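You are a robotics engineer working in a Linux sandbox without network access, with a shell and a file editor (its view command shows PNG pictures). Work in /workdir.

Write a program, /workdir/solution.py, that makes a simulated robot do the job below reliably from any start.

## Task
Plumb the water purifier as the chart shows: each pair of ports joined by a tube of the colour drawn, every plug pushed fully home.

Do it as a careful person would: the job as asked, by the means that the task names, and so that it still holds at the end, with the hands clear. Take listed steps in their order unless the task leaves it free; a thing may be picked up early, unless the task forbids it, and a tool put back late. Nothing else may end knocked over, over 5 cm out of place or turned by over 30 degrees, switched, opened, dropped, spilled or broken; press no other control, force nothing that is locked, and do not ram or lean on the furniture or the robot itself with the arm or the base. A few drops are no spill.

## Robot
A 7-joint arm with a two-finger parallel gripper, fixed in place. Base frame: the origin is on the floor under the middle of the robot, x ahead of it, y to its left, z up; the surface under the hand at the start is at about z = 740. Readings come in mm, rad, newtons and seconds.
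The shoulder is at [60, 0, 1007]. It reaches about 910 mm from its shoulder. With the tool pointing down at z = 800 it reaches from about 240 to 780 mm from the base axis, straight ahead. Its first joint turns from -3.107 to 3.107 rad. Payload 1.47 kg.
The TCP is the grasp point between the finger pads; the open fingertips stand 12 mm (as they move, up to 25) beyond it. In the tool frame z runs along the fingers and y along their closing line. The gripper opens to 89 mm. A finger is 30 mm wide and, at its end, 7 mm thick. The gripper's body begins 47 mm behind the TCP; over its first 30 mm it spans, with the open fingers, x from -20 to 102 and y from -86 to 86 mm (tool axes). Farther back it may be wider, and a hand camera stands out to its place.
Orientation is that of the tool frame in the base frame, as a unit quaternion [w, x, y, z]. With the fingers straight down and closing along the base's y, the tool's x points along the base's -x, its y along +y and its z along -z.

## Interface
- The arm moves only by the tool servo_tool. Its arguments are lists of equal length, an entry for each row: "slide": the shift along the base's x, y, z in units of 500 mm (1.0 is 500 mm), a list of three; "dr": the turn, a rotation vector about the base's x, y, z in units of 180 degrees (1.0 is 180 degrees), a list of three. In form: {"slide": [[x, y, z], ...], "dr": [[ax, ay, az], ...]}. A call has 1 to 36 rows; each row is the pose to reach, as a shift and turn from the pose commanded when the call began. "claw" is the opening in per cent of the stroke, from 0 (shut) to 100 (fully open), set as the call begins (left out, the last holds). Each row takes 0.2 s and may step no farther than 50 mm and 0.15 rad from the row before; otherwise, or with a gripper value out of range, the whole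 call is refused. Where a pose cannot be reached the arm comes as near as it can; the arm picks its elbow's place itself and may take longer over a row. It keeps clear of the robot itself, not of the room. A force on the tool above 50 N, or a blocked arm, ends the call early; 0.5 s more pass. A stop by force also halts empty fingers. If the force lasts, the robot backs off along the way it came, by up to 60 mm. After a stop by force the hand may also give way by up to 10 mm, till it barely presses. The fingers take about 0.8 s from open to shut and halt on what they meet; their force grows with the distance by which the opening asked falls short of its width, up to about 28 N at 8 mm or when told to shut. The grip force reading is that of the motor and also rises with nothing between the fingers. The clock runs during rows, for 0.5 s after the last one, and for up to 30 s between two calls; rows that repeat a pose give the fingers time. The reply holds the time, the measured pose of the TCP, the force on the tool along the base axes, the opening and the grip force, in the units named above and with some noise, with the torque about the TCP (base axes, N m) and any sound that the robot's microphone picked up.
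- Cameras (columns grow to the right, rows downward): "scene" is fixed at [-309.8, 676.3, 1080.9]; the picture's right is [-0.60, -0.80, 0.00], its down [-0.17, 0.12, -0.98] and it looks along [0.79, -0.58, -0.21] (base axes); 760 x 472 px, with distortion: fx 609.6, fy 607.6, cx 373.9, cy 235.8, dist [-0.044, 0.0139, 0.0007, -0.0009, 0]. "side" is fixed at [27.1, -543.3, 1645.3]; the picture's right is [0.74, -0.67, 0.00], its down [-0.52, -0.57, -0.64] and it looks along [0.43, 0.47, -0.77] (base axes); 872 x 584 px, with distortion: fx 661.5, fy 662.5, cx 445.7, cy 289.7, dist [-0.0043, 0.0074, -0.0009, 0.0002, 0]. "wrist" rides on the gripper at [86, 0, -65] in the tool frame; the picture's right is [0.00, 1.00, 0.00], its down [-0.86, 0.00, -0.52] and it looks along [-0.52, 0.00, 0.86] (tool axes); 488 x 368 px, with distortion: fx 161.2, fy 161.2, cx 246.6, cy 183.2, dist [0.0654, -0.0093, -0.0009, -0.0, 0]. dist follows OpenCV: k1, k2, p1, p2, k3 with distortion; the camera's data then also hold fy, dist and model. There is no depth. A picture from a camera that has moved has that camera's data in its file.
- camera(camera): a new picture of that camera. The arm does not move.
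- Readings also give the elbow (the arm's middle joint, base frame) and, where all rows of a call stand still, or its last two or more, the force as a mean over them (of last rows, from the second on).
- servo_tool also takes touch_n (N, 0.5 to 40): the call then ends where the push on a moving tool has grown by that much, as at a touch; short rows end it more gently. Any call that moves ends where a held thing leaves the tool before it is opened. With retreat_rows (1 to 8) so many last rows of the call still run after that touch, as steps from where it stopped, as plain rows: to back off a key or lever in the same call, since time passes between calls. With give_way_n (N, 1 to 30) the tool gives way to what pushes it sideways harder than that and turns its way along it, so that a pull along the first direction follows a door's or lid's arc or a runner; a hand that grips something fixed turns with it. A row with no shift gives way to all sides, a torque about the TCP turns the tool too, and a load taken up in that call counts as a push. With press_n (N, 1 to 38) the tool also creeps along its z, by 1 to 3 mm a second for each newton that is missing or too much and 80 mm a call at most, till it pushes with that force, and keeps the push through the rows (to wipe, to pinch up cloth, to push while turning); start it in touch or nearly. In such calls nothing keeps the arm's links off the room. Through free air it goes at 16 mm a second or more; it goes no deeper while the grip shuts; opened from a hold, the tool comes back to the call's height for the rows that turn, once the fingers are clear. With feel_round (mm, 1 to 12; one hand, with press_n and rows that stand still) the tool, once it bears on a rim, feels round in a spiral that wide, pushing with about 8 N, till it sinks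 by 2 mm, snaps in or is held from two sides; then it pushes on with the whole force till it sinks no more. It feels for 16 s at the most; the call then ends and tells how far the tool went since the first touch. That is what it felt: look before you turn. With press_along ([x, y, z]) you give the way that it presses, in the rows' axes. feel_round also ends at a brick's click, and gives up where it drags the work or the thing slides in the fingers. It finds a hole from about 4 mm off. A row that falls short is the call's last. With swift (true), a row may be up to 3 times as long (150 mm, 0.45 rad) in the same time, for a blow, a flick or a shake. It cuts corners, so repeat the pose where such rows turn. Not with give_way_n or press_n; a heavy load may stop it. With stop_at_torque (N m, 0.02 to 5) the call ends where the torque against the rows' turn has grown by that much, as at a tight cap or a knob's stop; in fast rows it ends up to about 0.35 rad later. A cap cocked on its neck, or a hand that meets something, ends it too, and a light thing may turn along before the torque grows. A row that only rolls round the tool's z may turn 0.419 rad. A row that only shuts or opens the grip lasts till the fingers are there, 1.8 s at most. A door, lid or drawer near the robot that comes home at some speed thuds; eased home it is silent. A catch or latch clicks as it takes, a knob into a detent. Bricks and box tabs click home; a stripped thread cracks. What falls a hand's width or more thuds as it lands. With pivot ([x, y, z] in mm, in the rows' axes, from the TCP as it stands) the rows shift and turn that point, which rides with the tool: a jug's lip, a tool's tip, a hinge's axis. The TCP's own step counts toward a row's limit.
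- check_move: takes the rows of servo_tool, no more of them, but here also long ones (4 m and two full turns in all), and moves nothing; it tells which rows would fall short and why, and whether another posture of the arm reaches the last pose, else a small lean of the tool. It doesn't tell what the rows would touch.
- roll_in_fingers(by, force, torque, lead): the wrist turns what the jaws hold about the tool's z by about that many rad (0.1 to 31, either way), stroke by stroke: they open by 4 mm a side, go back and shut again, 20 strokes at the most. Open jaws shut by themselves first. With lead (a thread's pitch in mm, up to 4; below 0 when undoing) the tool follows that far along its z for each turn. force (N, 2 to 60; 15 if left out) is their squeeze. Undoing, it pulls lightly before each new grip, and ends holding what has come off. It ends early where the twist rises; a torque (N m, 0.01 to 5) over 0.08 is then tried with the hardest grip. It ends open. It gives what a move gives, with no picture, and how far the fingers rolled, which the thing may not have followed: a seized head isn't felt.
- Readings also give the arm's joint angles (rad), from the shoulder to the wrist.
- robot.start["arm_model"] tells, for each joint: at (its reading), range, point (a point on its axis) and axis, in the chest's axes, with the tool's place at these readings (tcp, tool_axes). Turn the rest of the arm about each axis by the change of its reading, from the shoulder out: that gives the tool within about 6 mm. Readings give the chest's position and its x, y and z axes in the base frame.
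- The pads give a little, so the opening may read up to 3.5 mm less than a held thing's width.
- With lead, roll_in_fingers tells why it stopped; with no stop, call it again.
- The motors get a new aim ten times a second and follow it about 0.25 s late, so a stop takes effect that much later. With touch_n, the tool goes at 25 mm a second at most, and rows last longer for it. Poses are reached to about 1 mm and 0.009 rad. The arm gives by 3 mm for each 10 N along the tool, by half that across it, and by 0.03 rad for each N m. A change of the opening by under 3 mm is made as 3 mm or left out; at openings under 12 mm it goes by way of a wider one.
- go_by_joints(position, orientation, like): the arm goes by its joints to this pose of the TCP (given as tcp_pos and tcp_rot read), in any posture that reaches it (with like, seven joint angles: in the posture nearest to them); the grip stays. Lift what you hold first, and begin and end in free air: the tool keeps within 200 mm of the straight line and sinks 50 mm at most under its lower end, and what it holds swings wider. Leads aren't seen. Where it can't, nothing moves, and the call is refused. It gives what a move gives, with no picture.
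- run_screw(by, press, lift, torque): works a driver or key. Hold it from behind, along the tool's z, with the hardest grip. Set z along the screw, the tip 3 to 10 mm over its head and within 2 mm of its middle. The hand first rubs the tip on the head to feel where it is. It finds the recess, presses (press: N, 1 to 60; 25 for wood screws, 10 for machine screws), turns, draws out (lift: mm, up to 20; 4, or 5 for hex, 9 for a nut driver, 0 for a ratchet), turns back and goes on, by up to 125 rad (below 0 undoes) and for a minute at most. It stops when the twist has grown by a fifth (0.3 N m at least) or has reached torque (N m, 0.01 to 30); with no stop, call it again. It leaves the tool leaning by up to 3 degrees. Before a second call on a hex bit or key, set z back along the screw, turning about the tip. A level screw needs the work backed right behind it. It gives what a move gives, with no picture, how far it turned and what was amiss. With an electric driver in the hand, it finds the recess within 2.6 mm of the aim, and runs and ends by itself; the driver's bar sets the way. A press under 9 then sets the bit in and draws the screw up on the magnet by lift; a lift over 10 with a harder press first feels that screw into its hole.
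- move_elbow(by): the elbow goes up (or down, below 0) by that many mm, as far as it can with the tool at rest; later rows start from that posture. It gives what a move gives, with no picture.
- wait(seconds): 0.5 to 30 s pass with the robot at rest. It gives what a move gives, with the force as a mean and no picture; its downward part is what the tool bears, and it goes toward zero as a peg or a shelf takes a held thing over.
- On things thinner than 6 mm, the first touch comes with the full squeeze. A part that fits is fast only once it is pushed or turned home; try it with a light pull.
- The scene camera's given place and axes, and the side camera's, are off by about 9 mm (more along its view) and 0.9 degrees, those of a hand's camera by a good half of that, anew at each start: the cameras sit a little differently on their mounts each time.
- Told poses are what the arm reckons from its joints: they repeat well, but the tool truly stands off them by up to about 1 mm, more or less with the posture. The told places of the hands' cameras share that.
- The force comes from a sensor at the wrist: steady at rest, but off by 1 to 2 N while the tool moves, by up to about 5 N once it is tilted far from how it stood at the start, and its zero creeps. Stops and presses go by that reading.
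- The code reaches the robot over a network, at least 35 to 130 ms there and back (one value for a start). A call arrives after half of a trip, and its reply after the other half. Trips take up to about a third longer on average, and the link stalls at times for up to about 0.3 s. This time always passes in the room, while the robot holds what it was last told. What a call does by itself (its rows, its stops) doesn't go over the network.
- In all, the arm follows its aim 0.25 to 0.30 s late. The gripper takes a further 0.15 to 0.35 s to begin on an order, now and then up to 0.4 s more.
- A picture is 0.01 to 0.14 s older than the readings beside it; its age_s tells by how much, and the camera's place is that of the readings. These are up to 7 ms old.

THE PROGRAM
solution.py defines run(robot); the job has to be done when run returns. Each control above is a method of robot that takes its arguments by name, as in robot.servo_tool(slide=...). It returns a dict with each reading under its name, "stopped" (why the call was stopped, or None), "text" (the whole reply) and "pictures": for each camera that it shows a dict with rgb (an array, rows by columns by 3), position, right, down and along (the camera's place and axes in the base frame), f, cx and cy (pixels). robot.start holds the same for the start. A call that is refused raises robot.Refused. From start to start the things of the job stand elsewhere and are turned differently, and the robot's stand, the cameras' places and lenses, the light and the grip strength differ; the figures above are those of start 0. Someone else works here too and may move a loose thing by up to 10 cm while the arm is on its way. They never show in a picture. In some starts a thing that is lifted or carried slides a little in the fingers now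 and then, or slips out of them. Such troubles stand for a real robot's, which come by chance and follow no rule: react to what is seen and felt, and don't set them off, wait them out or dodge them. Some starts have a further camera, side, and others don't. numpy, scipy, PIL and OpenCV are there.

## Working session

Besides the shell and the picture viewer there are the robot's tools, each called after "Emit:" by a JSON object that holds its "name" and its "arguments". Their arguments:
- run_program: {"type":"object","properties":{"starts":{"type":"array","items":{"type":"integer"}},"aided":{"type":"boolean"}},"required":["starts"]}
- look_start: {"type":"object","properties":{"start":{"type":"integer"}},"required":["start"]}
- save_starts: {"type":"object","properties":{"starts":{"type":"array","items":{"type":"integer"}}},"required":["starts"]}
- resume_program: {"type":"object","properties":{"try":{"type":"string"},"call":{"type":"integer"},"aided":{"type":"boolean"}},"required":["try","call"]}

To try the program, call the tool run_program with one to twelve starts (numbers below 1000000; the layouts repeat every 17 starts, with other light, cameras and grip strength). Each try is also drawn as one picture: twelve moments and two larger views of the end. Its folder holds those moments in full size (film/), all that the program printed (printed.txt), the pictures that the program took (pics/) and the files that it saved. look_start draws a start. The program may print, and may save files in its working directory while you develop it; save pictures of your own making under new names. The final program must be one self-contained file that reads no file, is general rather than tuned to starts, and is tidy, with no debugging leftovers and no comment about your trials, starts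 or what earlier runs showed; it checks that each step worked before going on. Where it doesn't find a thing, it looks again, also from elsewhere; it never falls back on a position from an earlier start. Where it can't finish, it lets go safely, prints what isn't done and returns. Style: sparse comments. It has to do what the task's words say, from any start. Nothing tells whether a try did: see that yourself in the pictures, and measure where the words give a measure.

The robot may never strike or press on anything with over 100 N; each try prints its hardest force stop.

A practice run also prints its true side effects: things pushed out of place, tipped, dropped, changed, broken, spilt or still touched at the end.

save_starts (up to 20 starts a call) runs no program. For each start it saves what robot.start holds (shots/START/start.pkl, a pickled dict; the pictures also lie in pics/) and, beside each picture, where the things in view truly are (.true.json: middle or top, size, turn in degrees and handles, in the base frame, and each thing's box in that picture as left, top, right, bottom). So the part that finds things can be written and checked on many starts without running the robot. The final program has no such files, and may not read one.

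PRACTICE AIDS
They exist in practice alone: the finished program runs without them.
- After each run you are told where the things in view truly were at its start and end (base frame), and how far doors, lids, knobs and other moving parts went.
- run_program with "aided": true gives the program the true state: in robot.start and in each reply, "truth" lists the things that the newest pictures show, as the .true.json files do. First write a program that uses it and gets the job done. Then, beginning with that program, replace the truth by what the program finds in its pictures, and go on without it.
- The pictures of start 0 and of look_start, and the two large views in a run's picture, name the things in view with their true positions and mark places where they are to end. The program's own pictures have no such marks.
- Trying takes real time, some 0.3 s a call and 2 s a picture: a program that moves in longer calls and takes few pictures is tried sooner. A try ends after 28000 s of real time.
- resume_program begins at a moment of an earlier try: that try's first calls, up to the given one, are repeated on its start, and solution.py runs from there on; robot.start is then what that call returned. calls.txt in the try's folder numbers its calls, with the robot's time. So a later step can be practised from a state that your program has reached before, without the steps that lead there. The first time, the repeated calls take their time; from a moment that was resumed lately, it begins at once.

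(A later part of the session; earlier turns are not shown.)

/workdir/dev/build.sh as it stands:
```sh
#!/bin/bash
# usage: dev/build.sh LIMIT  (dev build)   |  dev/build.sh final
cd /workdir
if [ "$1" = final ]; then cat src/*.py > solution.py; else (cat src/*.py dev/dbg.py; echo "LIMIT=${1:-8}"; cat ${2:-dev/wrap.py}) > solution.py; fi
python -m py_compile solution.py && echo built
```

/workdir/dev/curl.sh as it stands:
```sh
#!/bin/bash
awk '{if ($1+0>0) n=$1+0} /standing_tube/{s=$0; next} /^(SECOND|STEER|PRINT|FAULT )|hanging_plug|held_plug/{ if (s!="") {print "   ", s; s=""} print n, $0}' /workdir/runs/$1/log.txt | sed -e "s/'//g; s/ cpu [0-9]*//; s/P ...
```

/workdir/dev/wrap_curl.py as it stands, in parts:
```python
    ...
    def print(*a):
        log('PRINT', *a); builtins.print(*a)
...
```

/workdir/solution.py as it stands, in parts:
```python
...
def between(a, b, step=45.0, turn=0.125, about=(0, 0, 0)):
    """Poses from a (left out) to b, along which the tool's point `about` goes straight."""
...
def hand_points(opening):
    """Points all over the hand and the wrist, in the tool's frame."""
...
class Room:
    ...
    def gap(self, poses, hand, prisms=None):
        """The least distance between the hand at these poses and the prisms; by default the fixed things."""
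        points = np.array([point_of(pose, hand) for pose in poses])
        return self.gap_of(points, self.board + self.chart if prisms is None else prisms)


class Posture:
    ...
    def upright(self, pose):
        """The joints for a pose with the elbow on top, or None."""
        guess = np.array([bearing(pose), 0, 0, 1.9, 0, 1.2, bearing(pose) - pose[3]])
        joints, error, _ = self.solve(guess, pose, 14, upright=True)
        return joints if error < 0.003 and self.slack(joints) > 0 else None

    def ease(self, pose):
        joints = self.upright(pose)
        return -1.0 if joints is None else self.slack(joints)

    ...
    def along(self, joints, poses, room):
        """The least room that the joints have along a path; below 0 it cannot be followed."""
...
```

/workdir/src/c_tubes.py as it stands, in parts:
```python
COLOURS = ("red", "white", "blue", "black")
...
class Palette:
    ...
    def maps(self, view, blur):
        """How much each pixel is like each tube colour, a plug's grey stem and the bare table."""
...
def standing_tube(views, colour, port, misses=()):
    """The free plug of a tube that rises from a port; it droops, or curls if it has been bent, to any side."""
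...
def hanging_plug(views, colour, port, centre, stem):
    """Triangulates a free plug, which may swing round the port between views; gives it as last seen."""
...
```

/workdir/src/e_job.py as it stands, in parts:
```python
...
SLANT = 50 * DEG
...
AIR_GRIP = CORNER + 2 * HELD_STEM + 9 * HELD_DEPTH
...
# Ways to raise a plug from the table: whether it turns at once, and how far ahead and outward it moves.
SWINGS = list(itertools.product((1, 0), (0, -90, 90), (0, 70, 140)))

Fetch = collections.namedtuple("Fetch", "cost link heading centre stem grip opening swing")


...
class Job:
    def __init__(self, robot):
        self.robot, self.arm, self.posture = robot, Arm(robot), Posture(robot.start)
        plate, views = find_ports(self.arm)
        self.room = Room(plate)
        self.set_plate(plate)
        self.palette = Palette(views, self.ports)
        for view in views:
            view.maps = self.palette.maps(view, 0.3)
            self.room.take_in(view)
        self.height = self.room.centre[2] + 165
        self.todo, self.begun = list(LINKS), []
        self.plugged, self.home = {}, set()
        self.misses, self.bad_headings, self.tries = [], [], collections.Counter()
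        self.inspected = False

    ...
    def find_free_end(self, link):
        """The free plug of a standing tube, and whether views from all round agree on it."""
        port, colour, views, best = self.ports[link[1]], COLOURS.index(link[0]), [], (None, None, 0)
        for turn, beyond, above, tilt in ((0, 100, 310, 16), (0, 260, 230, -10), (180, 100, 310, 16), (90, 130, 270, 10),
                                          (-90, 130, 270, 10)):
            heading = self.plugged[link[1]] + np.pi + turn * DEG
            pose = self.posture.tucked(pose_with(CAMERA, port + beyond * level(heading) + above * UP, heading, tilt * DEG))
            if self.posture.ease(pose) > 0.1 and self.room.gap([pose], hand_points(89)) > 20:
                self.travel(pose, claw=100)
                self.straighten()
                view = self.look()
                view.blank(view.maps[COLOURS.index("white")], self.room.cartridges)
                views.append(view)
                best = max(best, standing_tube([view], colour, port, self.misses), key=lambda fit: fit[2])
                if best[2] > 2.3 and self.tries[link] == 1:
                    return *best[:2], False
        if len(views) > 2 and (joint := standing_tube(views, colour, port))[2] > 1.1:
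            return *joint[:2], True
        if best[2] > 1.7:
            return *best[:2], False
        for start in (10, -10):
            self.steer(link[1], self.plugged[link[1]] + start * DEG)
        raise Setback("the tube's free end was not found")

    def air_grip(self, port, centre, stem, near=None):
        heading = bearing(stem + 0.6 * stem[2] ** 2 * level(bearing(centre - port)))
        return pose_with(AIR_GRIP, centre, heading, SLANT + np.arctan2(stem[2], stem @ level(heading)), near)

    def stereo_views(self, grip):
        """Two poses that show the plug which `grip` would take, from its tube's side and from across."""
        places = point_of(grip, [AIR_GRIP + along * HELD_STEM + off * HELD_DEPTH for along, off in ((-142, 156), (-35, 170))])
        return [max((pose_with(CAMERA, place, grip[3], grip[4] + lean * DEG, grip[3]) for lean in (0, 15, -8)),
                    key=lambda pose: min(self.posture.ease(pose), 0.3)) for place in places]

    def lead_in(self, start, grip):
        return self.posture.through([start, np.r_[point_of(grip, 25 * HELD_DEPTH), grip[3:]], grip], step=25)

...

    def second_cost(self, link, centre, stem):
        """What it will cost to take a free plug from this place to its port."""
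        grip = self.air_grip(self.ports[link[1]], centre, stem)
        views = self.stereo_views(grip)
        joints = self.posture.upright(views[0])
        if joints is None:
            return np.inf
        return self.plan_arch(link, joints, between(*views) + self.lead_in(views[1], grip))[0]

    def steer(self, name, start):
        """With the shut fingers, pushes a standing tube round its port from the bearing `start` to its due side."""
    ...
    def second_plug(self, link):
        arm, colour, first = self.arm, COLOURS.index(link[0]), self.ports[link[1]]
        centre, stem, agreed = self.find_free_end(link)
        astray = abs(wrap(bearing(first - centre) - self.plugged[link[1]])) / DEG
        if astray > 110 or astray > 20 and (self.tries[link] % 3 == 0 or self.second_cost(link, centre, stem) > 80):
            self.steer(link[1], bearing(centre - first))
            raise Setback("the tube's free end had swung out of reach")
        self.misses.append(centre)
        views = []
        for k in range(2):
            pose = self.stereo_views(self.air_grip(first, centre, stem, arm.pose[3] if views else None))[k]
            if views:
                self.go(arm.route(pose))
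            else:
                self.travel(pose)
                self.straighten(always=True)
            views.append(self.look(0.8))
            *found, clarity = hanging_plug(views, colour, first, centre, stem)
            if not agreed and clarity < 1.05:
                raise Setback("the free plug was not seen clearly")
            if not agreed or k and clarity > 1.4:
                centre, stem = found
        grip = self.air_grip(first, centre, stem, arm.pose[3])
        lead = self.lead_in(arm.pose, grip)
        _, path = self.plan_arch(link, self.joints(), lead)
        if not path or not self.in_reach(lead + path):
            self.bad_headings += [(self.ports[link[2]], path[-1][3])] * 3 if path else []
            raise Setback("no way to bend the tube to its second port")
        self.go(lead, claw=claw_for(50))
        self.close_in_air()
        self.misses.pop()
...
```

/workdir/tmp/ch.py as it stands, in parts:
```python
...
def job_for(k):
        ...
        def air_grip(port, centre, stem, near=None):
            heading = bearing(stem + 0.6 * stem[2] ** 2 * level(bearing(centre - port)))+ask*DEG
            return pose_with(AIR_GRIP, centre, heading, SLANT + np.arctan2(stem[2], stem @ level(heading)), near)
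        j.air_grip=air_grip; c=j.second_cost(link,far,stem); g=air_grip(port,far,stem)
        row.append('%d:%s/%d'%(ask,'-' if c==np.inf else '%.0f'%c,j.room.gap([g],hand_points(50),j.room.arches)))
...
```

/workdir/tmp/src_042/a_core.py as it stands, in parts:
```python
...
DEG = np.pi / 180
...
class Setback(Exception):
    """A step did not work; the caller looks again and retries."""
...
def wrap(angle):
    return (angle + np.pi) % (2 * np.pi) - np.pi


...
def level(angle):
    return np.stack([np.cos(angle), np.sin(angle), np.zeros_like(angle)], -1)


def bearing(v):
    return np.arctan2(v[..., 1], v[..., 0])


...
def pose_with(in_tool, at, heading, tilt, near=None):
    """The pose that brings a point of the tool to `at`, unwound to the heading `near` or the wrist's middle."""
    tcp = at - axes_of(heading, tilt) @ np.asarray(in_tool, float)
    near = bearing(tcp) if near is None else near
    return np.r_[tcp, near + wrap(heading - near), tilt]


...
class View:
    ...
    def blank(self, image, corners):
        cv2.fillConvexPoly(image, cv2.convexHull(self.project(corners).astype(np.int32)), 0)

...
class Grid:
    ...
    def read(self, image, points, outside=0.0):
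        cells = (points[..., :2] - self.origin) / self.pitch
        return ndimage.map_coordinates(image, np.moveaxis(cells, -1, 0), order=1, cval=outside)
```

```bash
cd /workdir && python - <<'E'
p='src/e_job.py'; s=open(p).read()
s=s.replace('''        return pose_with(AIR_GRIP, centre, heading, SLANT + np.arctan2(stem[2], stem @ level(heading)), near)
''','''        return pose_with(AIR_GRIP, centre, heading, max(-14 * DEG, SLANT + np.arctan2(stem[2], stem @ level(heading))), near)
''')
s=s.replace('''                view.blank(view.maps[COLOURS.index("white")], self.room.cartridges)
                views.append(view)''','''                for unclear in ("white", "black") if views else ("white",):
                    view.blank(view.maps[COLOURS.index(unclear)], self.room.cartridges)
                views.append(view)''') if 0 else s
open(p,'w').write(s)
E
cat > tmp/ci.py <<'E'
exec(open('/workdir/tmp/ch.py').read().split("if __name__")[0])
for k in C:
    _,far,stem,val=F[k['tag']]
    j=job_for(k); link=k['link']; port=j.ports[link[1]]
    row=[k['tag'],link[1][:6],'%.2f'%val,'cost %.0f'%j.second_cost(link,far,stem)]
    if len(k['cs'])>=2:
        c,s,cl=hanging_plug(k['cs'][:2],k['c'],port,far,stem)
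        row+=['close %.2f'%cl,np.round(c-far),np.round(s,2),[round(float(np.linalg.norm(t-c-7.5*s)),1) for t in k['T']],'joint',[round(float(np.linalg.norm(t-far-7.5*stem)),1) for t in k['T']]]
    print(*row,flush=True)
E
python tmp/ci.py
```

```text
210/182 WASTE 1.89 cost 0 close 1.68 [-2. -1. -1.] [ 0.37 -0.41 -0.83] [] joint []
210/299 SEDIME 0.88 cost 1
210/512 CARBON 1.48 cost 0 close 1.20 [2. 1. 0.] [-0.12  0.38 -0.92] [3.6] joint [2.1]
210/603 MEMBRA 1.67 cost 4 close 1.61 [ 1.  1. -5.] [-0.06  0.31 -0.95] [1.9] joint [3.7]
210/789 SEDIME 2.29 cost 0 close 1.86 [ 0. -1. -1.] [-0.07  0.39 -0.92] [2.4] joint [2.2]
210/852 SEDIME 0.90 cost 14
203/129 WASTE 1.53 cost inf
203/308 MEMBRA 1.95 cost inf
203/481 SEDIME 1.57 cost 3 close 1.14 [ 1.  0. -0.] [ 0.38 -0.32 -0.87] [0.9] joint [0.9]
203/570 CARBON 1.34 cost 0 close 1.52 [-1. -7. -9.] [-0.13  0.39 -0.91] [1.4] joint [12.7]
203/675 MEMBRA 1.85 cost 2 close 1.67 [ 0. -0.  1.] [-0.02  0.31 -0.95] [2.5] joint [3.2]
203/833 WASTE 1.09 cost 45
206/73 DRAIN 1.31 cost 0
206/259 WASTE 1.77 cost 0 close 1.54 [-3. -1.  0.] [ 0.35 -0.32 -0.88] [] joint []
206/443 SEDIME 1.38 cost 7 close 1.48 [1. 0. 2.] [ 0.39 -0.31 -0.87] [2.5] joint [1.5]
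206/865 CARBON 1.51 cost 0 close 1.42 [-0. -0. -1.] [-0.09  0.36 -0.93] [0.5] joint [1.8]
206/1164 MEMBRA 1.81 cost 3 close 1.53 [ 1.  0. -2.] [ 0.01  0.34 -0.94] [0.5] joint [2.4]
206/1202 DRAIN 1.19 cost 11
207/74 DRAIN 1.47 cost 0 close 1.76 [-2.  2.  5.] [ 0.33 -0.26 -0.91] [] joint []
207/163 WASTE 1.86 cost inf
207/407 SEDIME 1.56 cost 6
207/985 CARBON 1.39 cost 0 close 1.45 [-1.  1. -4.] [-0.07  0.4  -0.92] [3.3] joint [6.5]
```

```bash
cd /workdir && md5sum solution.py && grep -n "max(-14" src/e_job.py && cat > tmp/cj.py <<'E'
exec(open('/workdir/tmp/ch.py').read().split("if __name__")[0])
for k in C:
    if k['tag'] not in ('203/129','203/308','207/163','206/259'): continue
    _,far,stem,val=F[k['tag']]
    j=job_for(k); link=k['link']; port=j.ports[link[1]]
    g=j.air_grip(port,far,stem); V=j.stereo_views(g); lead=j.lead_in(V[1],g)
    print(k['tag'],np.round(port),np.round(g[:3]),np.round(g[3:]/DEG),'ease',[round(j.posture.ease(p),2) for p in V+[g]],'gap',[round(j.room.gap([p],hand_points(50))) for p in V+[lead[-3],g]],'chart',round(j.room.gap([g],hand_points(50),j.room.chart)))
    q=j.posture.upright(V[0])
    if q is not None: print('   along',j.posture.along(q,between(*V)+lead,j.room), 'gap',j.room.gap(between(*V)+lead,hand_points(50)))
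E
python tmp/cj.py
```

```text
40ca6de5a8e68c390bd1bb793c0e1e0d  solution.py
587:        return pose_with(AIR_GRIP, centre, heading, max(-14 * DEG, SLANT + np.arctan2(stem[2], stem @ level(heading))), near)
203/129 [ 623. -159.  807.] [ 746. -236.  882.] [-31. -14.] ease [-1.0, -1.0, -1.0] gap [123, 57, 47, 47] chart 47
203/308 [ 620. -113.  807.] [ 739. -198.  882.] [-31. -14.] ease [-1.0, -1.0, -1.0] gap [122, 37, 23, 37] chart 37
206/259 [424. -29. 807.] [ 561. -112.  875.] [-30. -14.] ease [np.float64(1.08), np.float64(0.91), np.float64(1.26)] gap [183, 121, 108, 72] chart 132
   along 0.8764858677020788 gap 72.39443206977928
207/163 [ 568. -212.  806.] [ 698. -298.  879.] [-32. -14.] ease [-1.0, -1.0, -1.0] gap [183, 117, 108, 73] chart 106
```

```bash
cd /workdir && python - <<'E'
p='src/e_job.py'; s=open(p).read()
def rep(a,b):
    global s
    assert s.count(a)==1,(s.count(a),a); s=s.replace(a,b)
rep('''    def air_grip(self, port, centre, stem, near=None):
        heading = bearing(stem + 0.6 * stem[2] ** 2 * level(bearing(centre - port)))
        return pose_with(AIR_GRIP, centre, heading, max(-14 * DEG, SLANT + np.arctan2(stem[2], stem @ level(heading))), near)
''','''    def air_grip(self, port, centre, stem, askew=0, near=None):
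        heading = bearing(stem + 0.6 * stem[2] ** 2 * level(bearing(centre - port))) + askew * DEG
        return pose_with(AIR_GRIP, centre, heading, SLANT + np.arctan2(stem[2], stem @ level(heading)), near)
''')
rep('''    def second_cost(self, link, centre, stem):
        """What it will cost to take a free plug from this place to its port."""
        grip = self.air_grip(self.ports[link[1]], centre, stem)
''','''    def second_cost(self, link, centre, stem, askew=0):
        """What it will cost to take a free plug from this place to its port."""
        grip = self.air_grip(self.ports[link[1]], centre, stem, askew)
''')
rep('''        astray = abs(wrap(bearing(first - centre) - self.plugged[link[1]])) / DEG
        if astray > 110 or astray > 20 and (self.tries[link] % 3 == 0 or self.second_cost(link, centre, stem) > 80):
            self.steer(link[1], bearing(centre - first))
            raise Setback("the tube's free end had swung out of reach")
''','''        astray, askew = abs(wrap(bearing(first - centre) - self.plugged[link[1]])) / DEG, 0
        if agreed and stem[2] < -0.8:
            askew = min((0, 35, -35, 65, -65, 95, -95), key=lambda a: self.second_cost(link, centre, stem, a) + 0.4 * abs(a))
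        elif astray > 110 or astray > 20 and (self.tries[link] % 3 == 0 or self.second_cost(link, centre, stem) > 80):
            self.steer(link[1], bearing(centre - first))
            raise Setback("the tube's free end had swung out of reach")
''')
rep('''self.air_grip(first, centre, stem, arm.pose[3] if views else None))[k]''','''self.air_grip(first, centre, stem, askew, arm.pose[3] if views else None))[k]''')
rep('''if not agreed or k and clarity > 1.4:''','''if not agreed or k and clarity > 1.25:''')
rep('''grip = self.air_grip(first, centre, stem, arm.pose[3])''','''grip = self.air_grip(first, centre, stem, askew, arm.pose[3])''')
rep('''        if len(views) > 2 and (joint := standing_tube(views, colour, port))[2] > 1.1:
''','''        for view in views:
            view.blank(view.maps[COLOURS.index("black")], self.room.cartridges)
        if len(views) > 2 and (joint := standing_tube(views, colour, port))[2] > 1.25:
''')
open(p,'w').write(s)
E
cat > tmp/cj.py <<'E'
exec(open('/workdir/tmp/ch.py').read().split("if __name__")[0])
for k in C:
    if k['tag'] not in ('203/129','203/308','207/163','206/259'): continue
    _,far,stem,val=F[k['tag']]
    j=job_for(k); link=k['link']; port=j.ports[link[1]]
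    for a in (0,35,-35,65,-65,95,-95,125,-125):
        g=j.air_grip(port,far,stem,a); V=j.stereo_views(g)
        print(k['tag'],a,'%.0f'%j.second_cost(link,far,stem,a),np.round(g[3:]/DEG),'ease',np.round([j.posture.ease(p) for p in V+[g]],1),'gap',[round(j.room.gap([p],hand_points(50))) for p in V+[g]]) if k['tag']!='206/259' or a==0 else 0
E
python tmp/cj.py
```

```text
203/129 0 inf [-31. -27.] ease [-1. -1. -1.] gap [85, 38, 38]
203/129 35 inf [  4. -29.] ease [-1. -1. -1.] gap [50, 0, 0]
203/129 -35 inf [-66. -30.] ease [-1. -1. -1.] gap [115, 64, 44]
203/129 65 inf [ 34. -34.] ease [-1. -1. -1.] gap [47, 0, 0]
203/129 -65 inf [-96. -35.] ease [-1. -1. -1.] gap [137, 86, 63]
203/129 95 inf [ 64. -40.] ease [-1. -1. -1.] gap [83, 21, 29]
203/129 -95 3 [-126.  -42.] ease [0.  0.2 0.2] gap [169, 70, 51]
203/129 125 7 [ 94. -47.] ease [0.3 0.5 0.4] gap [125, 61, 45]
203/129 -125 1 [-156.  -48.] ease [1.2 1.3 1.1] gap [174, 70, 45]
203/308 0 inf [-31. -24.] ease [-1. -1. -1.] gap [85, 24, 13]
203/308 35 inf [  4. -26.] ease [-1. -1. -1.] gap [69, 0, 6]
203/308 -35 inf [-66. -29.] ease [-1. -1. -1.] gap [121, 63, 48]
203/308 65 inf [ 34. -31.] ease [-1. -1. -1.] gap [62, 0, 5]
203/308 -65 inf [-96. -36.] ease [-1. -1. -1.] gap [138, 84, 46]
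203/308 95 inf [ 64. -39.] ease [-1. -1. -1.] gap [91, 29, 36]
203/308 -95 36 [-126.  -44.] ease [0.3 0.5 0.5] gap [171, 71, 42]
203/308 125 15 [ 94. -47.] ease [0.3 0.5 0.5] gap [123, 67, 42]
203/308 -125 45 [-156.  -51.] ease [1.2 1.2 1.3] gap [168, 60, 40]
206/259 0 0 [-30. -16.] ease [1.  0.8 1.2] gap [184, 121, 73]
207/163 0 inf [-32. -21.] ease [-1. -1. -1.] gap [170, 112, 74]
207/163 35 inf [  3. -24.] ease [-1. -1. -1.] gap [116, 68, 66]
207/163 -35 inf [-67. -25.] ease [-1. -1. -1.] gap [172, 123, 75]
207/163 65 inf [ 33. -31.] ease [-1. -1. -1.] gap [81, 13, 27]
207/163 -65 inf [-97. -32.] ease [-1. -1. -1.] gap [191, 114, 67]
207/163 95 inf [ 63. -41.] ease [-1. -1. -1.] gap [93, 38, 40]
207/163 -95 1 [-127.  -42.] ease [0.1 0.3 0.3] gap [159, 72, 54]
207/163 125 7 [ 93. -51.] ease [0.7 0.8 0.8] gap [133, 54, 33]
207/163 -125 1 [-157.  -51.] ease [1.3 1.3 1.2] gap [170, 66, 46]
```

```bash
cd /workdir && dev/build.sh 8 dev/wrap_curl.py
```

```text
built
```

Emit:
{"name": "run_program", "arguments": {"starts": [203,207,206], "aided": true}}

```text
start 203: the program ran to its end; ended at 2324 s after 1295 calls; force stops 1, the hardest at 50 N; side effects: none; picture: runs/044_start203/film.png
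truly, at the start (base frame, mm): red tube middle [551.0, 280.0, 745.0]; red tube plug middle [427.0, 277.0, 747.0], turned -88.0 degrees; red tube plug middle [676.0, 283.0, 747.0], turned -89.0 degrees; white tube middle [572.0, -264.0, 745.0]; white tube plug middle [447.0, -265.0, 747.0], turned -90.0 degrees; white tube plug middle [696.0, -264.0, 747.0], turned -90.0 degrees; white tube middle [610.0, 318.0, 745.0]; white tube plug middle [485.0, 314.0, 747.0], turned -88.0 degrees; white tube plug middle [734.0, 323.0, 747.0], turned -88.0 degrees; white tube middle [542.0, 331.0, 745.0]; white tube plug middle [418.0, 331.0, 747.0], turned -90.0 degrees; white tube plug middle [667.0, 330.0, 747.0], turned -90.0 degrees; blue tube middle [598.0, -301.0, 745.0]; blue tube plug middle [474.0, -305.0, 747.0], turned -88.0 degrees; blue tube plug middle [723.0, -297.0, 747.0], turned -88.0 degrees; blue tube middle [558.0, 439.0, 745.0]
truly, at the end (base frame, mm): red tube middle [446.0, 170.0, 879.0]; red tube plug middle [442.0, 205.0, 812.0], turned -166.0 degrees; red tube plug middle [450.0, 135.0, 812.0], turned -179.0 degrees; white tube middle [454.0, -155.0, 896.0]; white tube plug middle [494.0, -208.0, 863.0], turned 98.0 degrees; white tube plug middle [431.0, -108.0, 812.0], turned -13.0 degrees; white tube middle [513.0, 165.0, 879.0]; white tube plug middle [508.0, 200.0, 812.0], turned 174.0 degrees; white tube plug middle [519.0, 130.0, 812.0], turned -179.0 degrees; white tube middle [601.0, 159.0, 879.0]; white tube plug middle [611.0, 192.0, 812.0], turned -179.0 degrees; white tube plug middle [589.0, 125.0, 812.0], turned -178.0 degrees; blue tube middle [644.0, -137.0, 834.0]; blue tube plug middle [706.0, -124.0, 760.0], turned 137.0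 degrees; blue tube plug middle [571.0, -118.0, 812.0], turned 1.0 degrees; blue tube middle [669.0, 153.0, 879.0]
retrying: injected drop
retrying: injected back
retrying: a move ended early: stopped in row 4: the held thing left the tool; the commanded pose is now the measured one
retrying: no way to a pose
retrying: no way to a pose
retrying: no way to a pose
retrying: no way to a pose
retrying: injected back
retrying: the free plug was not seen clearly
retrying: the tube's free end had swung out of reach
retrying: the fingers closed to 6 mm
retrying: a move ended early: None
a plug has come out of WASTE
retrying: the free plug was not seen clearly
retrying: the free plug was not seen clearly
retrying: the tube's free end had swung out of reach
retrying: the free plug was not seen clearly
retrying: the free plug was not seen clearly
retrying: the free plug was not seen clearly
retrying: the tube's free end had swung out of reach
retrying: injected drop
retrying: injected drop
retrying: the fingers closed to 0 mm
retrying: no way to a pose
retrying: the free plug was not seen clearly
retrying: the free plug was not seen clearly
retrying: no way to a pose
retrying: the free plug was not seen clearly
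retrying: the tube's free end was not found
retrying: no way to a pose
retrying: the free plug was not seen clearly
retrying: the free plug was not seen clearly
retrying: no way to a pose
not done: the black tube from WASTE to RESTRICTOR IN
not done: the white tube from SEDIMENT OUT to CARBON IN
not done: the blue tube from MEMBRANE OUT to TASTE IN

start 207: the program ran to its end; ended at 2065 s after 1172 calls; force stops 1, the hardest at 50 N; side effects: none; picture: runs/044_start207/film.png
truly, at the start (base frame, mm): red tube middle [481.0, 220.0, 745.0]; red tube plug middle [357.0, 228.0, 747.0], turned -94.0 degrees; red tube plug middle [605.0, 211.0, 747.0], turned -94.0 degrees; white tube middle [544.0, -325.0, 745.0]; white tube plug middle [420.0, -336.0, 747.0], turned -85.0 degrees; white tube plug middle [668.0, -314.0, 747.0], turned -85.0 degrees; white tube middle [562.0, 229.0, 745.0]; white tube plug middle [438.0, 242.0, 747.0], turned -96.0 degrees; white tube plug middle [686.0, 216.0, 747.0], turned -96.0 degrees; white tube middle [485.0, 365.0, 747.0]; white tube plug middle [370.0, 319.0, 747.0], turned -68.0 degrees; white tube plug middle [598.0, 419.0, 747.0], turned -58.0 degrees; blue tube middle [618.0, -358.0, 745.0]; blue tube plug middle [494.0, -358.0, 747.0], turned -90.0 degrees; blue tube plug middle [743.0, -358.0, 747.0], turned -90.0 degrees; blue tube middle [592.0, 397.0, 745.0]
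truly, at the end (base frame, mm): red tube middle [412.0, 107.0, 879.0]; red tube plug middle [419.0, 72.0, 812.0], turned 2.0 degrees; red tube plug middle [403.0, 140.0, 812.0], turned 33.0 degrees; white tube middle [462.0, -182.0, 876.0]; white tube plug middle [497.0, -169.0, 812.0], turned -145.0 degrees; white tube plug middle [427.0, -172.0, 812.0], turned -3.0 degrees; white tube middle [480.0, 110.0, 879.0]; white tube plug middle [469.0, 143.0, 812.0], turned -150.0 degrees; white tube plug middle [489.0, 75.0, 812.0], turned -178.0 degrees; white tube middle [568.0, 112.0, 879.0]; white tube plug middle [559.0, 77.0, 812.0], turned -67.0 degrees; white tube plug middle [574.0, 146.0, 812.0], turned 45.0 degrees; blue tube middle [602.0, -173.0, 878.0]; blue tube plug middle [638.0, -164.0, 812.0], turned 180.0 degrees; blue tube plug middle [567.0, -166.0, 812.0], turned 1.0 degrees; blue tube middle [634.0, 115.0, 879.0]
retrying: injected drop
retrying: injected back
retrying: the plug did not go in
retrying: injected drop
retrying: the free plug was not seen clearly
retrying: the tube's free end had swung out of reach
retrying: the free plug was not seen clearly
retrying: the free plug was not seen clearly
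retrying: the tube's free end had swung out of reach
retrying: injected drop
retrying: injected drop

start 206: the program ran to its end; ended at 1542 s after 920 calls; force stops 1, the hardest at 50 N; side effects: none; picture: runs/044_start206/film.png
truly, at the start (base frame, mm): red tube middle [404.0, 420.0, 745.0]; red tube plug middle [280.0, 416.0, 747.0], turned -89.0 degrees; red tube plug middle [529.0, 423.0, 747.0], turned -89.0 degrees; white tube middle [411.0, -129.0, 745.0]; white tube plug middle [287.0, -123.0, 747.0], turned -93.0 degrees; white tube plug middle [536.0, -136.0, 747.0], turned -93.0 degrees; white tube middle [415.0, 472.0, 745.0]; white tube plug middle [291.0, 466.0, 747.0], turned -87.0 degrees; white tube plug middle [540.0, 477.0, 747.0], turned -87.0 degrees; white tube middle [483.0, 564.0, 748.0]; white tube plug middle [370.0, 616.0, 747.0], turned -117.0 degrees; white tube plug middle [598.0, 515.0, 747.0], turned -112.0 degrees; blue tube middle [444.0, -168.0, 745.0]; blue tube plug middle [319.0, -165.0, 747.0], turned -91.0 degrees; blue tube plug middle [568.0, -172.0, 747.0], turned -92.0 degrees; blue tube middle [430.0, 568.0, 745.0]
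truly, at the end (base frame, mm): red tube middle [254.0, 283.0, 879.0]; red tube plug middle [244.0, 316.0, 812.0], turned -158.0 degrees; red tube plug middle [262.0, 249.0, 812.0], turned -171.0 degrees; white tube middle [339.0, -7.0, 884.0]; white tube plug middle [411.0, -22.0, 838.0], turned 153.0 degrees; white tube plug middle [281.0, 6.0, 812.0], turned 3.0 degrees; white tube middle [321.0, 289.0, 879.0]; white tube plug middle [309.0, 322.0, 812.0], turned -152.0 degrees; white tube plug middle [332.0, 255.0, 812.0], turned -172.0 degrees; white tube middle [405.0, 296.0, 879.0]; white tube plug middle [413.0, 330.0, 812.0], turned 139.0 degrees; white tube plug middle [401.0, 260.0, 812.0], turned -151.0 degrees; blue tube middle [455.0, 12.0, 878.0]; blue tube plug middle [491.0, 23.0, 812.0], turned -176.0 degrees; blue tube plug middle [420.0, 17.0, 812.0], turned 2.0 degrees; blue tube middle [475.0, 301.0, 879.0]
retrying: injected drop
retrying: injected drop
retrying: a move ended early: stopped in row 5: the held thing left the tool; the commanded pose is now the measured one
retrying: injected drop
retrying: the tube's free end had swung out of reach
retrying: the tube's free end had swung out of reach
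retrying: the tube's free end had swung out of reach
retrying: the tube's free end had swung out of reach
retrying: the tube's free end was not found
retrying: injected drop
retrying: injected drop
retrying: the tube's free end had swung out of reach
retrying: the tube's free end was not found
retrying: the tube's free end was not found
retrying: the tube's free end had swung out of reach
retrying: the tube's free end had swung out of reach
not done: the white tube from SEDIMENT OUT to CARBON IN
```

```bash
cd /workdir && cp tmp/solution_042.py solution.py && dev/curl.sh 044_start203 0 900 | cut -c1-5000; echo; grep -n "no way to a pose" -B3 runs/044_start203/log.txt | cut -c1-170 | head -40
```

```text
31 held [-8.48,-0.6,23]|36 held [-8.48,-0.4,23]|67 SECOND (black,DRAIN,RESTRICTOR OUT)| st [494,-380,870] [0.04,-0.93,-0.37] 2.77|73 hp [494,-380,872] [0.06,-0.94,-0.34] 1.78|75 hp [494,-377,879] [0.06,-0.94,-0.34] 1.72|79 held [-7.46,-0.2,19]|82 held [-6.18,-0.6,21]|87 held [-6.18,-0.6,21]|126 held [-8.48,-0.8,23]|131 held [-9.12,-0.2,22]|158 SECOND (black,WASTE,RESTRICTOR IN)| st [631,-335,891] [0.05,-0.95,-0.3] 2.86|163 hp [631,-339,883] [0.05,-0.94,-0.32] 1.79|165 hp [631,-341,879] [0.05,-0.95,-0.32] 1.85|169 held [-7.78,0.0,19]|171 FAULT drop RESTRICTOR IN 20|177 ! injected drop|186 SECOND (black,WASTE,RESTRICTOR IN)| st [732,-236,864] [0.16,-0.1,-0.98] 1.42|203 hp [737,-229,857] [0.13,-0.25,-0.96] 1.73|205 hp [732,-234,864] [0.19,-0.14,-0.97] 1.69|209 held [-5.86,1.2,21]|211 held [-6.18,0.6,21]|235 held [-9.12,-0.4,22]|249 SECOND (blue,MEMBRANE OUT,TASTE IN)| st [629,-296,876] [0.04,-0.94,-0.34] 3.33|254 hp [629,-298,872] [0.06,-0.95,-0.32] 2.07|256 hp [628,-295,880] [0.05,-0.95,-0.32] 2.09|260 held [-7.78,-0.2,19]|262 FAULT back TASTE IN 60|268 ! injected back|277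 SECOND (blue,MEMBRANE OUT,TASTE IN)| st [743,-164,849] [0.27,-0.14,-0.95] 1.77|294 hp [748,-151,844] [0.21,-0.24,-0.95] 1.83|296 hp [743,-158,855] [0.24,-0.16,-0.96] 1.71|300 held [-8.75,0.8,18]|302 ! a move ended early: stopped in row 4: the held thing left the to|311 SECOND (blue,MEMBRANE OUT,TASTE IN)| st [745,-156,853] [0.12,-0.05,-0.99] 1.75|326 ! no way to a pose|334 SECOND (blue,MEMBRANE OUT,TASTE IN)| st [745,-157,850] [0.16,-0.06,-0.98] 1.74|348 ! no way to a pose|356 SECOND (blue,MEMBRANE OUT,TASTE IN)| st [745,-157,852] [0.17,-0.07,-0.98] 1.74|370 ! no way to a pose|378 SECOND (blue,MEMBRANE OUT,TASTE IN)| st [745,-157,851] [0.15,-0.06,-0.99] 1.75|392 ! no way to a pose|410 held [-9.44,-0.8,22]|415 held [-9.76,-0.6,21]|436 SECOND (white,SEDIMENT OUT,CARBON IN)| st [460,-305,872] [-0.08,-0.92,-0.38] 2.52|442 hp [460,-304,874] [-0.09,-0.94,-0.34] 1.9|444 hp [460,-303,876] [-0.09,-0.94,-0.34] 1.92|448 held [-6.5,0.2,21]|450 FAULT back CARBON IN 30|455 ! injected back|464 SECOND (white,SEDIMENT OUT,CARBON IN)| st [613,-157,851] [0.35,-0.01,-0.94] 1.15|480 hp [666,-170,869] [0.98,-0.03,-0.22] 0.69|480 ! the free plug was not seen clearly|487 SECOND (white,SEDIMENT OUT,CARBON IN)| st [613,-158,855] [0.39,-0.03,-0.92] 1.14|499 STEER SEDIMENT OUT -37|503 !  had swung out of reach|510 SECOND (white,SEDIMENT OUT,CARBON IN)| st [604,-182,854] [0.36,-0.04,-0.93] 1.32|524 hp [603,-187,853] [0.37,-0.2,-0.91] 1.41|526 hp [602,-186,851] [0.4,-0.22,-0.89] 1.16|529 ! the fingers closed to 6 mm|537 SECOND (white,SEDIMENT OUT,CARBON IN)| st [602,-192,843] [0.45,-0.08,-0.89] 1.31|552 hp [599,-190,845] [0.27,-0.19,-0.94] 1.63|554 hp [600,-192,849] [0.27,-0.2,-0.94] 1.08|558 held [-11,-1.0,15]|562 held [-6.5,-1.6,21]|564 ! a move ended early: None|572 PRINT a plug has come out of WASTE|572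 SECOND (black,RESTRICTOR IN,WASTE)| st [683,-71,766] [0.06,0.18,-0.98] 0.96|585 hp [462,-206,862] [-0.8
8,-0.08,-0.48] 1.02|585 ! the free plug was not seen clearly|593 SECOND (black,RESTRICTOR IN,WASTE)| st [509,-185,817] [0.04,-0.01,-1.0] 0.93|606 hp [680,-14,863] [0.14,0.9,-0.41] 1.05|606 ! the free plug was not seen clearly|613 SECOND (black,RESTRICTOR IN,WASTE)| st [682,-81,764] [0.04,0.12,-0.99] 0.9|623 STEER RESTRICTOR IN 174|627 !  had swung out of reach|634 SECOND (black,RESTRICTOR IN,WASTE)| st [681,-85,769] [0.04,0.09,-0.99] 0.95|647 hp [676,-32,891] [0.13,0.89,-0.44] 1.03|647 ! the free plug was not seen clearly|654 SECOND (black,RESTRICTOR IN,WASTE)| st [682,-78,773] [0.05,0.14,-0.99] 0.93|668 hp [467,-208,858] [-0.83,-0.19,-0.52] 1.0|668 ! the free plug was not seen clearly|677 SECOND (black,RESTRICTOR IN,WASTE)| st [682,-67,774] [0.1,0.33,-0.94] 0.91|691 hp [682,-50,829] [0.21,0.37,-0.91] 0.94|691 ! the free plug was not seen clearly|698 SECOND (white,SEDIMENT OUT,CARBON IN)| st [552,-173,814] [0.2,-0.08,-0.98] 1.11|710 STEER SEDIMENT OUT -40|714 !  had swung out of reach|732 held [-8.15,0.2,23]|745 SECOND (red,SEDIMENT IN,SUPPLY)| st [440,319,875] [-0.05,0.92,-0.38] 3.15|751 hp [439,322,866] [-0.05,0.94,-0.35] 2.02|753 hp [440,317,876] [-0.04,0.94,-0.33] 1.98|757 held [-7.14,-0.4,20]|759 held [-7.78,-0.4,19]|764 held [-7.78,0.0,19]|800 held [-7.83,0.4,24]|813 SECOND (white,CARBON OUT,PUMP IN)| st [518,315,869] [0.01,0.93,-0.37] 2.67|819 hp [519,312,878] [0.03,0.94,-0.33] 1.9|821 hp [518,313,876] [0.02,0.95,-0.32] 1.95|825 held [-7.46,-0.4,19]|826 FAULT drop PUMP IN 30|831 ! injected drop|839 SECOND (white,CARBON OUT,PUMP IN)| st [523,275,841] [0.02,0.36,-0.93] 1.7|857 hp [523,272,835] [0.01,0.32,-0.95] 1.84|859 hp [523,274,839] [0.01,0.3,-0.95] 1.58|863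 held [-7.46,-0.4,19]|865 held [-7.14,-0.6,20]|889 held [-7.51,0.6,24]

422-    standing_tube [786.98, -154.32, 854.58] [0.75, -0.08, -0.66] 2.26
423-    standing_tube [745.46, -156.37, 853.03] [0.12, -0.05, -0.99] 1.75
424-326 rise servo 4  t 581.5 [440.4, -91.6, 1001.3] F [0.6, -0.3, 0.5] w 88.9 q [-0.18, -0.28, -0.05, 2.23, -0.01, 1.19, 2.48]
425:PRINT retrying: no way to a pose
--
452-    standing_tube [745.26, -157.32, 850.49] [0.16, -0.06, -0.98] 1.74
453-347 repose go_by 0  t 616.7 [564.4, -117.2, 994.5] F [0.5, -0.4, 0.3] w 88.9 q [-0.19, 0.29, -0.02, 1.57, -0.04, 1.45, 2.87]
454-348 rise servo 4  t 618.2 [440.6, -91.2, 1001.8] F [0.4, -0.3, 0.7] w 88.9 q [-0.19, -0.29, -0.04, 2.24, -0.01, 1.19, 2.48]
455:PRINT retrying: no way to a pose
--
482-    standing_tube [745.81, -157.09, 852.46] [0.17, -0.07, -0.98] 1.74
483-369 repose go_by 0  t 653.7 [564.9, -117.2, 994.7] F [0.6, 0.0, 0.3] w 88.9 q [-0.19, 0.29, -0.02, 1.56, -0.04, 1.46, 2.87]
484-370 rise servo 4  t 655.3 [440.3, -91.0, 1001.5] F [0.8, -0.3, 0.6] w 88.9 q [-0.19, -0.29, -0.04, 2.24, -0.01, 1.18, 2.48]
485:PRINT retrying: no way to a pose
--
512-    standing_tube [745.58, -157.01, 851.53] [0.15, -0.06, -0.99] 1.75
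513-391 repose go_by 0  t 690.7 [564.3, -116.8, 994.0] F [0.6, -0.7, 0.8] w 88.9 q [-0.18, 0.29, -0.02, 1.57, -0.04, 1.45, 2.87]
514-392 rise servo 4  t 692.1 [440.0, -91.3, 1001.3] F [0.4, -0.1, 0.6] w 88.9 q [-0.19, -0.29, -0.04, 2.24, -0.01, 1.18, 2.48]
515:PRINT retrying: no way to a pose
--
1432-    standing_tube [707.33, -130.0, 766.62] [0.02, 0.04, -1.0] 1.4
1433-1080 repose go_by 0  t 1937.7 [516.0, -121.1, 994.2] F [0.9, 0.2, 0.6] w 88.9 q [-0.22, 0.13, -0.02, 1.78, -0.05, 1.4, 2.85]
1434-1081 rise servo 4  t 1939.2 [438.1, -102.6, 1002.1] F [0.9, -0.4, 1.1] w 88.9 q [-0.22, -0.28, -0.05, 2.23, -0.01, 1.19, 2.48]
1435:PRINT retrying: no way to a pose
--
1524-    standing_tube [709.21, -125.93, 765.68] [0.13, 0.21, -0.97] 1.4
1525-1146 repose go_by 0  t 2045.4 [515.5, -120.7, 994.7] F [0.5, -0.4, 0.7] w 88.9 q [-0.12, 0.13, -0.12, 1.78, -0.04, 1.4, 2.84]
1526-1147 rise servo 4  t 2047.0 [438.0, -102.8, 1001.7] F [0.7, -0.5, 0.9] w 88.9 q [-0.22, -0.28, -0.04, 2.23, -0.01, 1.19, 2.48]
1527:PRINT retrying: no way to a pose
--
1622-    standing_tube [706.16, -128.38, 765.83] [0.02, 0.04, -1.0] 1.38
1623-1218 repose go_by 0  t 2198.0 [516.1, -120.7, 994.7] F [0.5, 0.0, 0.8] w 88.9 q [-0.34, 0.12, 0.11, 1.79, -0.07, 1.4, 2.86]
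1624-1219 rise servo 4  t 2199.6 [438.0, -102.0, 1002.1] F [0.5, 0.2, 1.0] w 88.9 q [-0.34, -0.28, 0.07, 2.23, 0.02, 1.2, 2.45]
1625:PRINT retrying: no way to a pose
--
1716-    standing_tube [683.08, -148.34, 766.3] [-0.16, 0.09, -0.98] 1.43
1717-    standing_tube [707.26, -129.87, 766.44] [0.03, 0.04, -1.0] 1.42
1718-1287 rise servo 4  t 2311.0 [438.3, -101.9, 1000.6] F [0.9, 0.1, 1.1] w 88.9 q [-0.32, -0.28, 0.06, 2.23, 0.01, 1.19, 2.45]
1719:PRINT retrying: no way to a pose
```

```bash
cd /workdir && dev/curl.sh 044_start206 250 620 | cut -c1-4000; echo; dev/curl.sh 044_start207 0 700 | cut -c1-4000
```

```text
261 ! a move ended early: stopped in row 5: the held thing left the to|279 held [-8.15,-0.6,23]|293 SECOND (white,SEDIMENT OUT,CARBON IN)| st [294,-178,872] [0.06,-0.94,-0.34] 2.74|299 hp [294,-177,876] [0.06,-0.95,-0.32] 2.1|301 hp [294,-175,881] [0.07,-0.94,-0.33] 2.06|305 held [-8.43,0.6,18]|307 FAULT drop CARBON IN 30|313 ! injected drop|322 SECOND (white,SEDIMENT OUT,CARBON IN)| st [387,-60,830] [0.11,-0.55,-0.83] 1.11|333 STEER SEDIMENT OUT 2|333 !  had swung out of reach|340 SECOND (white,SEDIMENT OUT,CARBON IN)| st [397,-21,821] [0.36,-0.06,-0.93] 0.96|350 STEER SEDIMENT OUT 2|350 !  had swung out of reach|357 SECOND (white,SEDIMENT OUT,CARBON IN)| st [397,-21,826] [0.38,-0.06,-0.92] 1.01|367 STEER SEDIMENT OUT 2|367 !  had swung out of reach|374 SECOND (white,SEDIMENT OUT,CARBON IN)| st [398,-21,819] [0.38,-0.05,-0.92] 1.0|384 STEER SEDIMENT OUT 2|384 !  had swung out of reach|391 SECOND (white,SEDIMENT OUT,CARBON IN)| st [388,-60,830] [0.15,-0.55,-0.82] 1.09|401 STEER SEDIMENT OUT 105|401 STEER SEDIMENT OUT 85|401 !  was not found|418 held [-8.15,-0.6,23]|431 SECOND (blue,MEMBRANE OUT,TASTE IN)| st [425,-167,874] [0.03,-0.94,-0.34] 3.36|437 hp [426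,-171,867] [0.04,-0.95,-0.32] 2.06|439 hp [425,-165,879] [0.03,-0.95,-0.32] 2.04|443 held [-7.14,1.0,20]|446 held [-8.43,-0.8,18]|451 held [-8.11,-0.6,19]|486 held [-8.11,-0.6,19]|530 held [-8.15,0.8,23]|543 SECOND (white,CARBON OUT,PUMP IN)| st [302,434,875] [-0.14,0.92,-0.36] 2.8|549 hp [301,435,875] [-0.14,0.93,-0.33] 1.87|551 hp [302,433,878] [-0.14,0.93,-0.33] 1.98|555 held [-6.5,-0.4,21]|556 FAULT drop PUMP IN 20|561 ! injected drop|569 SECOND (white,CARBON OUT,PUMP IN)| st [285,390,843] [-0.13,0.38,-0.92] 1.47|588 hp [284,389,844] [-0.14,0.32,-0.94] 1.54|590 hp [284,388,843] [-0.16,0.34,-0.93] 1.31|594 held [-7.46,-1.2,19]|596 held [-6.82,-1.0,20]|620 held [-7.83,1.0,24]

31 held [-7.51,-1.8,24]|45 SECOND (black,DRAIN,RESTRICTOR OUT)| st [409,-423,879] [-0.09,-0.94,-0.33] 3.08|51 hp [407,-428,869] [-0.1,-0.94,-0.34] 1.84|53 hp [407,-424,877] [-0.1,-0.94,-0.34] 1.95|57 held [-7.78,1.2,19]|59 FAULT drop RESTRICTOR OUT 30|65 ! injected drop|74 SECOND (black,DRAIN,RESTRICTOR OUT)| st [567,-301,856] [0.55,-0.24,-0.8] 1.5|88 hp [563,-297,850] [0.33,-0.31,-0.89] 1.7|90 hp [565,-298,860] [0.33,-0.31,-0.89] 1.77|94 held [-8.75,1.0,18]|96 held [-8.11,-0.4,19]|101 held [-8.11,0.0,19]|149 held [-6.87,-2.2,25]|161 SECOND (black,WASTE,RESTRICTOR IN)| st [572,-396,868] [0.03,-0.93,-0.36] 3.28|167 hp [570,-398,868] [0.03,-0.94,-0.33] 1.99|169 hp [571,-394,875] [0.03,-0.95,-0.32] 2.02|173 held [-7.78,1.8,19]|175 FAULT back RESTRICTOR IN 60|181 ! injected back|190 SECOND (black,WASTE,RESTRICTOR IN)| st [686,-292,859] [0.28,-0.16,-0.95] 1.91|206 hp [694,-283,851] [0.27,-0.21,-0.94] 1.73|208 hp [691,-286,859] [0.31,-0.15,-0.94] 1.73|212 held [-7.78,1.2,19]|214 held [-7.78,1.6,19]|219 held [-8.11,1.0,19]|271 held [-8.43,1.0,18]|314 held [-8.43,1.4,18]|358 held [-8.11,1.6,19]|410 ! the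 plug did not go in|419 SECOND (black,WASTE,RESTRICTOR IN)| st [677,-276,842] [0.04,-0.03,-1.0] 1.91|435 hp [679,-272,841] [0.06,-0.01,-1.0] 1.76|437 hp [679,-271,845] [0.07,-0.01,-1.0] 1.72|441 held [-7.46,1.2,19]|443 held [-7.14,1.8,20]|448 held [-7.46,1.4,19]|505 held [-8.48,-1.8,23]|519 SECOND (blue,MEMBRANE OUT,TASTE IN)| st [572,-351,870] [0.04,-0.93,-0.35] 3.29|525 hp [572,-352,870] [0.03,-0.95,-0.32] 2.11|527 hp [571,-348,878] [0.03,-0.95,-0.32] 2.09|531 held [-7.78,1.8,19]|534 held [-7.78,-1.6,19]|539 held [-8.11,-1.6,19]|577 held [-7.83,-1.6,24]|590 SECOND (white,SEDIMENT OUT,CARBON IN)| st [432,-349,887] [0.02,-0.95,-0.31] 2.67|597 hp [431,-352,883] [0.02,-0.95,-0.31] 2.0|599 hp [431,-353,878] [0.02,-0.95,-0.31] 2.04|603 held [-7.46,1.4,19]|605 FAULT drop CARBON IN 60|612 ! injected drop|621 SECOND (white,SEDIMENT OUT,CARBON IN)| st [560,-203,849] [0.33,0.03,-0.94] 1.09|638 hp [558,-226,838] [0.19,-0.43,-0.88] 1.03|638 ! the free plug was not seen clearly|645 SECOND (white,SEDIMENT OUT,CARBON IN)| st [578,-206,866] [0.75,-0.03,-0.66] 1.08|658 STEER SEDIMENT OUT -12|662 !  had swung out of reach|669 SECOND (white,SEDIMENT OUT,CARBON IN)| st [549,-205,834] [0.27,-0.06,-0.96] 1.07|685 hp [569,-199,836] [0.43,0.05,-0.9] 0.92|685 ! the free plug was not seen clearly|692 SECOND (white,SEDIMENT OUT,CARBON IN)| st [552,-205,844] [0.37,-0.1,-0.93] 1.12
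```

```bash
cd /workdir && python - <<'E'
p='src/e_job.py'; s=open(p).read()
def rep(a,b):
    global s
    assert s.count(a)==1,(s.count(a),a); s=s.replace(a,b)
rep('''            askew = min((0, 35, -35, 65, -65, 95, -95), key=lambda a: self.second_cost(link, centre, stem, a) + 0.4 * abs(a))
''','''            askew = min(ASKEWS, key=lambda a: self.second_cost(link, centre, stem, a) + 0.4 * abs(a) + 20 * self.tries[link, a])
            self.tries[link, askew] += 1
''')
rep('''SWINGS = list(itertools.product((1, 0), (0, -90, 90), (0, 70, 140)))
''','''SWINGS = list(itertools.product((1, 0), (0, -90, 90), (0, 70, 140)))
# A free plug that hangs straight down can be taken with the hand turned by any of these angles.
ASKEWS = (0, 35, -35, 65, -65, 95, -95, 125, -125)
''')
open(p,'w').write(s)
E
dev/build.sh final && rm -rf tmp/src_045 && cp -r src tmp/src_045 && cp solution.py tmp/solution_045.py && md5sum solution.py && python -m pyflakes solution.py 2>&1 | head; diff tmp/solution_042.py solution.py | grep -c '^[<>]'; sed -n '/def find_free_end/,/def air_grip/p;/def second_plug/,/# The whole job/p' solution.py
```

```text
built
77223119ef2d59dbebdeae6c780c8a7b  solution.py
python3.13: No module named pyflakes
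121
    def find_free_end(self, link):
        """The free plug of a standing tube, and whether views from all round agree on it."""
        port, colour, views, best = self.ports[link[1]], COLOURS.index(link[0]), [], (None, None, 0)
        for turn, beyond, above, tilt in ((0, 100, 310, 16), (0, 260, 230, -10), (180, 100, 310, 16), (90, 130, 270, 10),
                                          (-90, 130, 270, 10)):
            heading = self.plugged[link[1]] + np.pi + turn * DEG
            pose = self.posture.tucked(pose_with(CAMERA, port + beyond * level(heading) + above * UP, heading, tilt * DEG))
            if self.posture.ease(pose) > 0.1 and self.room.gap([pose], hand_points(89)) > 20:
                self.travel(pose, claw=100)
                self.straighten()
                view = self.look()
                view.blank(view.maps[COLOURS.index("white")], self.room.cartridges)
                views.append(view)
                best = max(best, standing_tube([view], colour, port, self.misses), key=lambda fit: fit[2])
                if best[2] > 2.3 and self.tries[link] == 1:
                    return *best[:2], False
        for view in views:
            view.blank(view.maps[COLOURS.index("black")], self.room.cartridges)
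        if len(views) > 2 and (joint := standing_tube(views, colour, port))[2] > 1.25:
            return *joint[:2], True
        if best[2] > 1.7:
            return *best[:2], False
        for start in (10, -10):
            self.steer(link[1], self.plugged[link[1]] + start * DEG)
        raise Setback("the tube's free end was not found")

    def air_grip(self, port, centre, stem, askew=0, near=None):
    def second_plug(self, link):
        arm, colour, first = self.arm, COLOURS.index(link[0]), self.ports[link[1]]
        centre, stem, agreed = self.find_free_end(link)
        astray, askew = abs(wrap(bearing(first - centre) - self.plugged[link[1]])) / DEG, 0
        if agreed and stem[2] < -0.8:
            askew = min(ASKEWS, key=lambda a: self.second_cost(link, centre, stem, a) + 0.4 * abs(a) + 20 * self.tries[link, a])
            self.tries[link, askew] += 1
        elif astray > 110 or astray > 20 and (self.tries[link] % 3 == 0 or self.second_cost(link, centre, stem) > 80):
            self.steer(link[1], bearing(centre - first))
            raise Setback("the tube's free end had swung out of reach")
        self.misses.append(centre)
        views = []
        for k in range(2):
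            pose = self.stereo_views(self.air_grip(first, centre, stem, askew, arm.pose[3] if views else None))[k]
            if views:
                self.go(arm.route(pose))
            else:
                self.travel(pose)
                self.straighten(always=True)
            views.append(self.look(0.8))
            *found, clarity = hanging_plug(views, colour, first, centre, stem)
            if not agreed and clarity < 1.05:
                raise Setback("the free plug was not seen clearly")
            if not agreed or k and clarity > 1.25:
                centre, stem = found
        grip = self.air_grip(first, centre, stem, askew, arm.pose[3])
        lead = self.lead_in(arm.pose, grip)
        _, path = self.plan_arch(link, self.joints(), lead)
        if not path or not self.in_reach(lead + path):
            self.bad_headings += [(self.ports[link[2]], path[-1][3])] * 3 if path else []
            raise Setback("no way to bend the tube to its second port")
        self.go(lead, claw=claw_for(50))
        self.close_in_air()
        self.misses.pop()
        try:
            self.go(path)
            self.seat(link[2], AIR_GRIP)
        except Setback:
            self.back_along([grip] + path)
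            raise
        self.finish_plug(link[2])

    # The whole job
```

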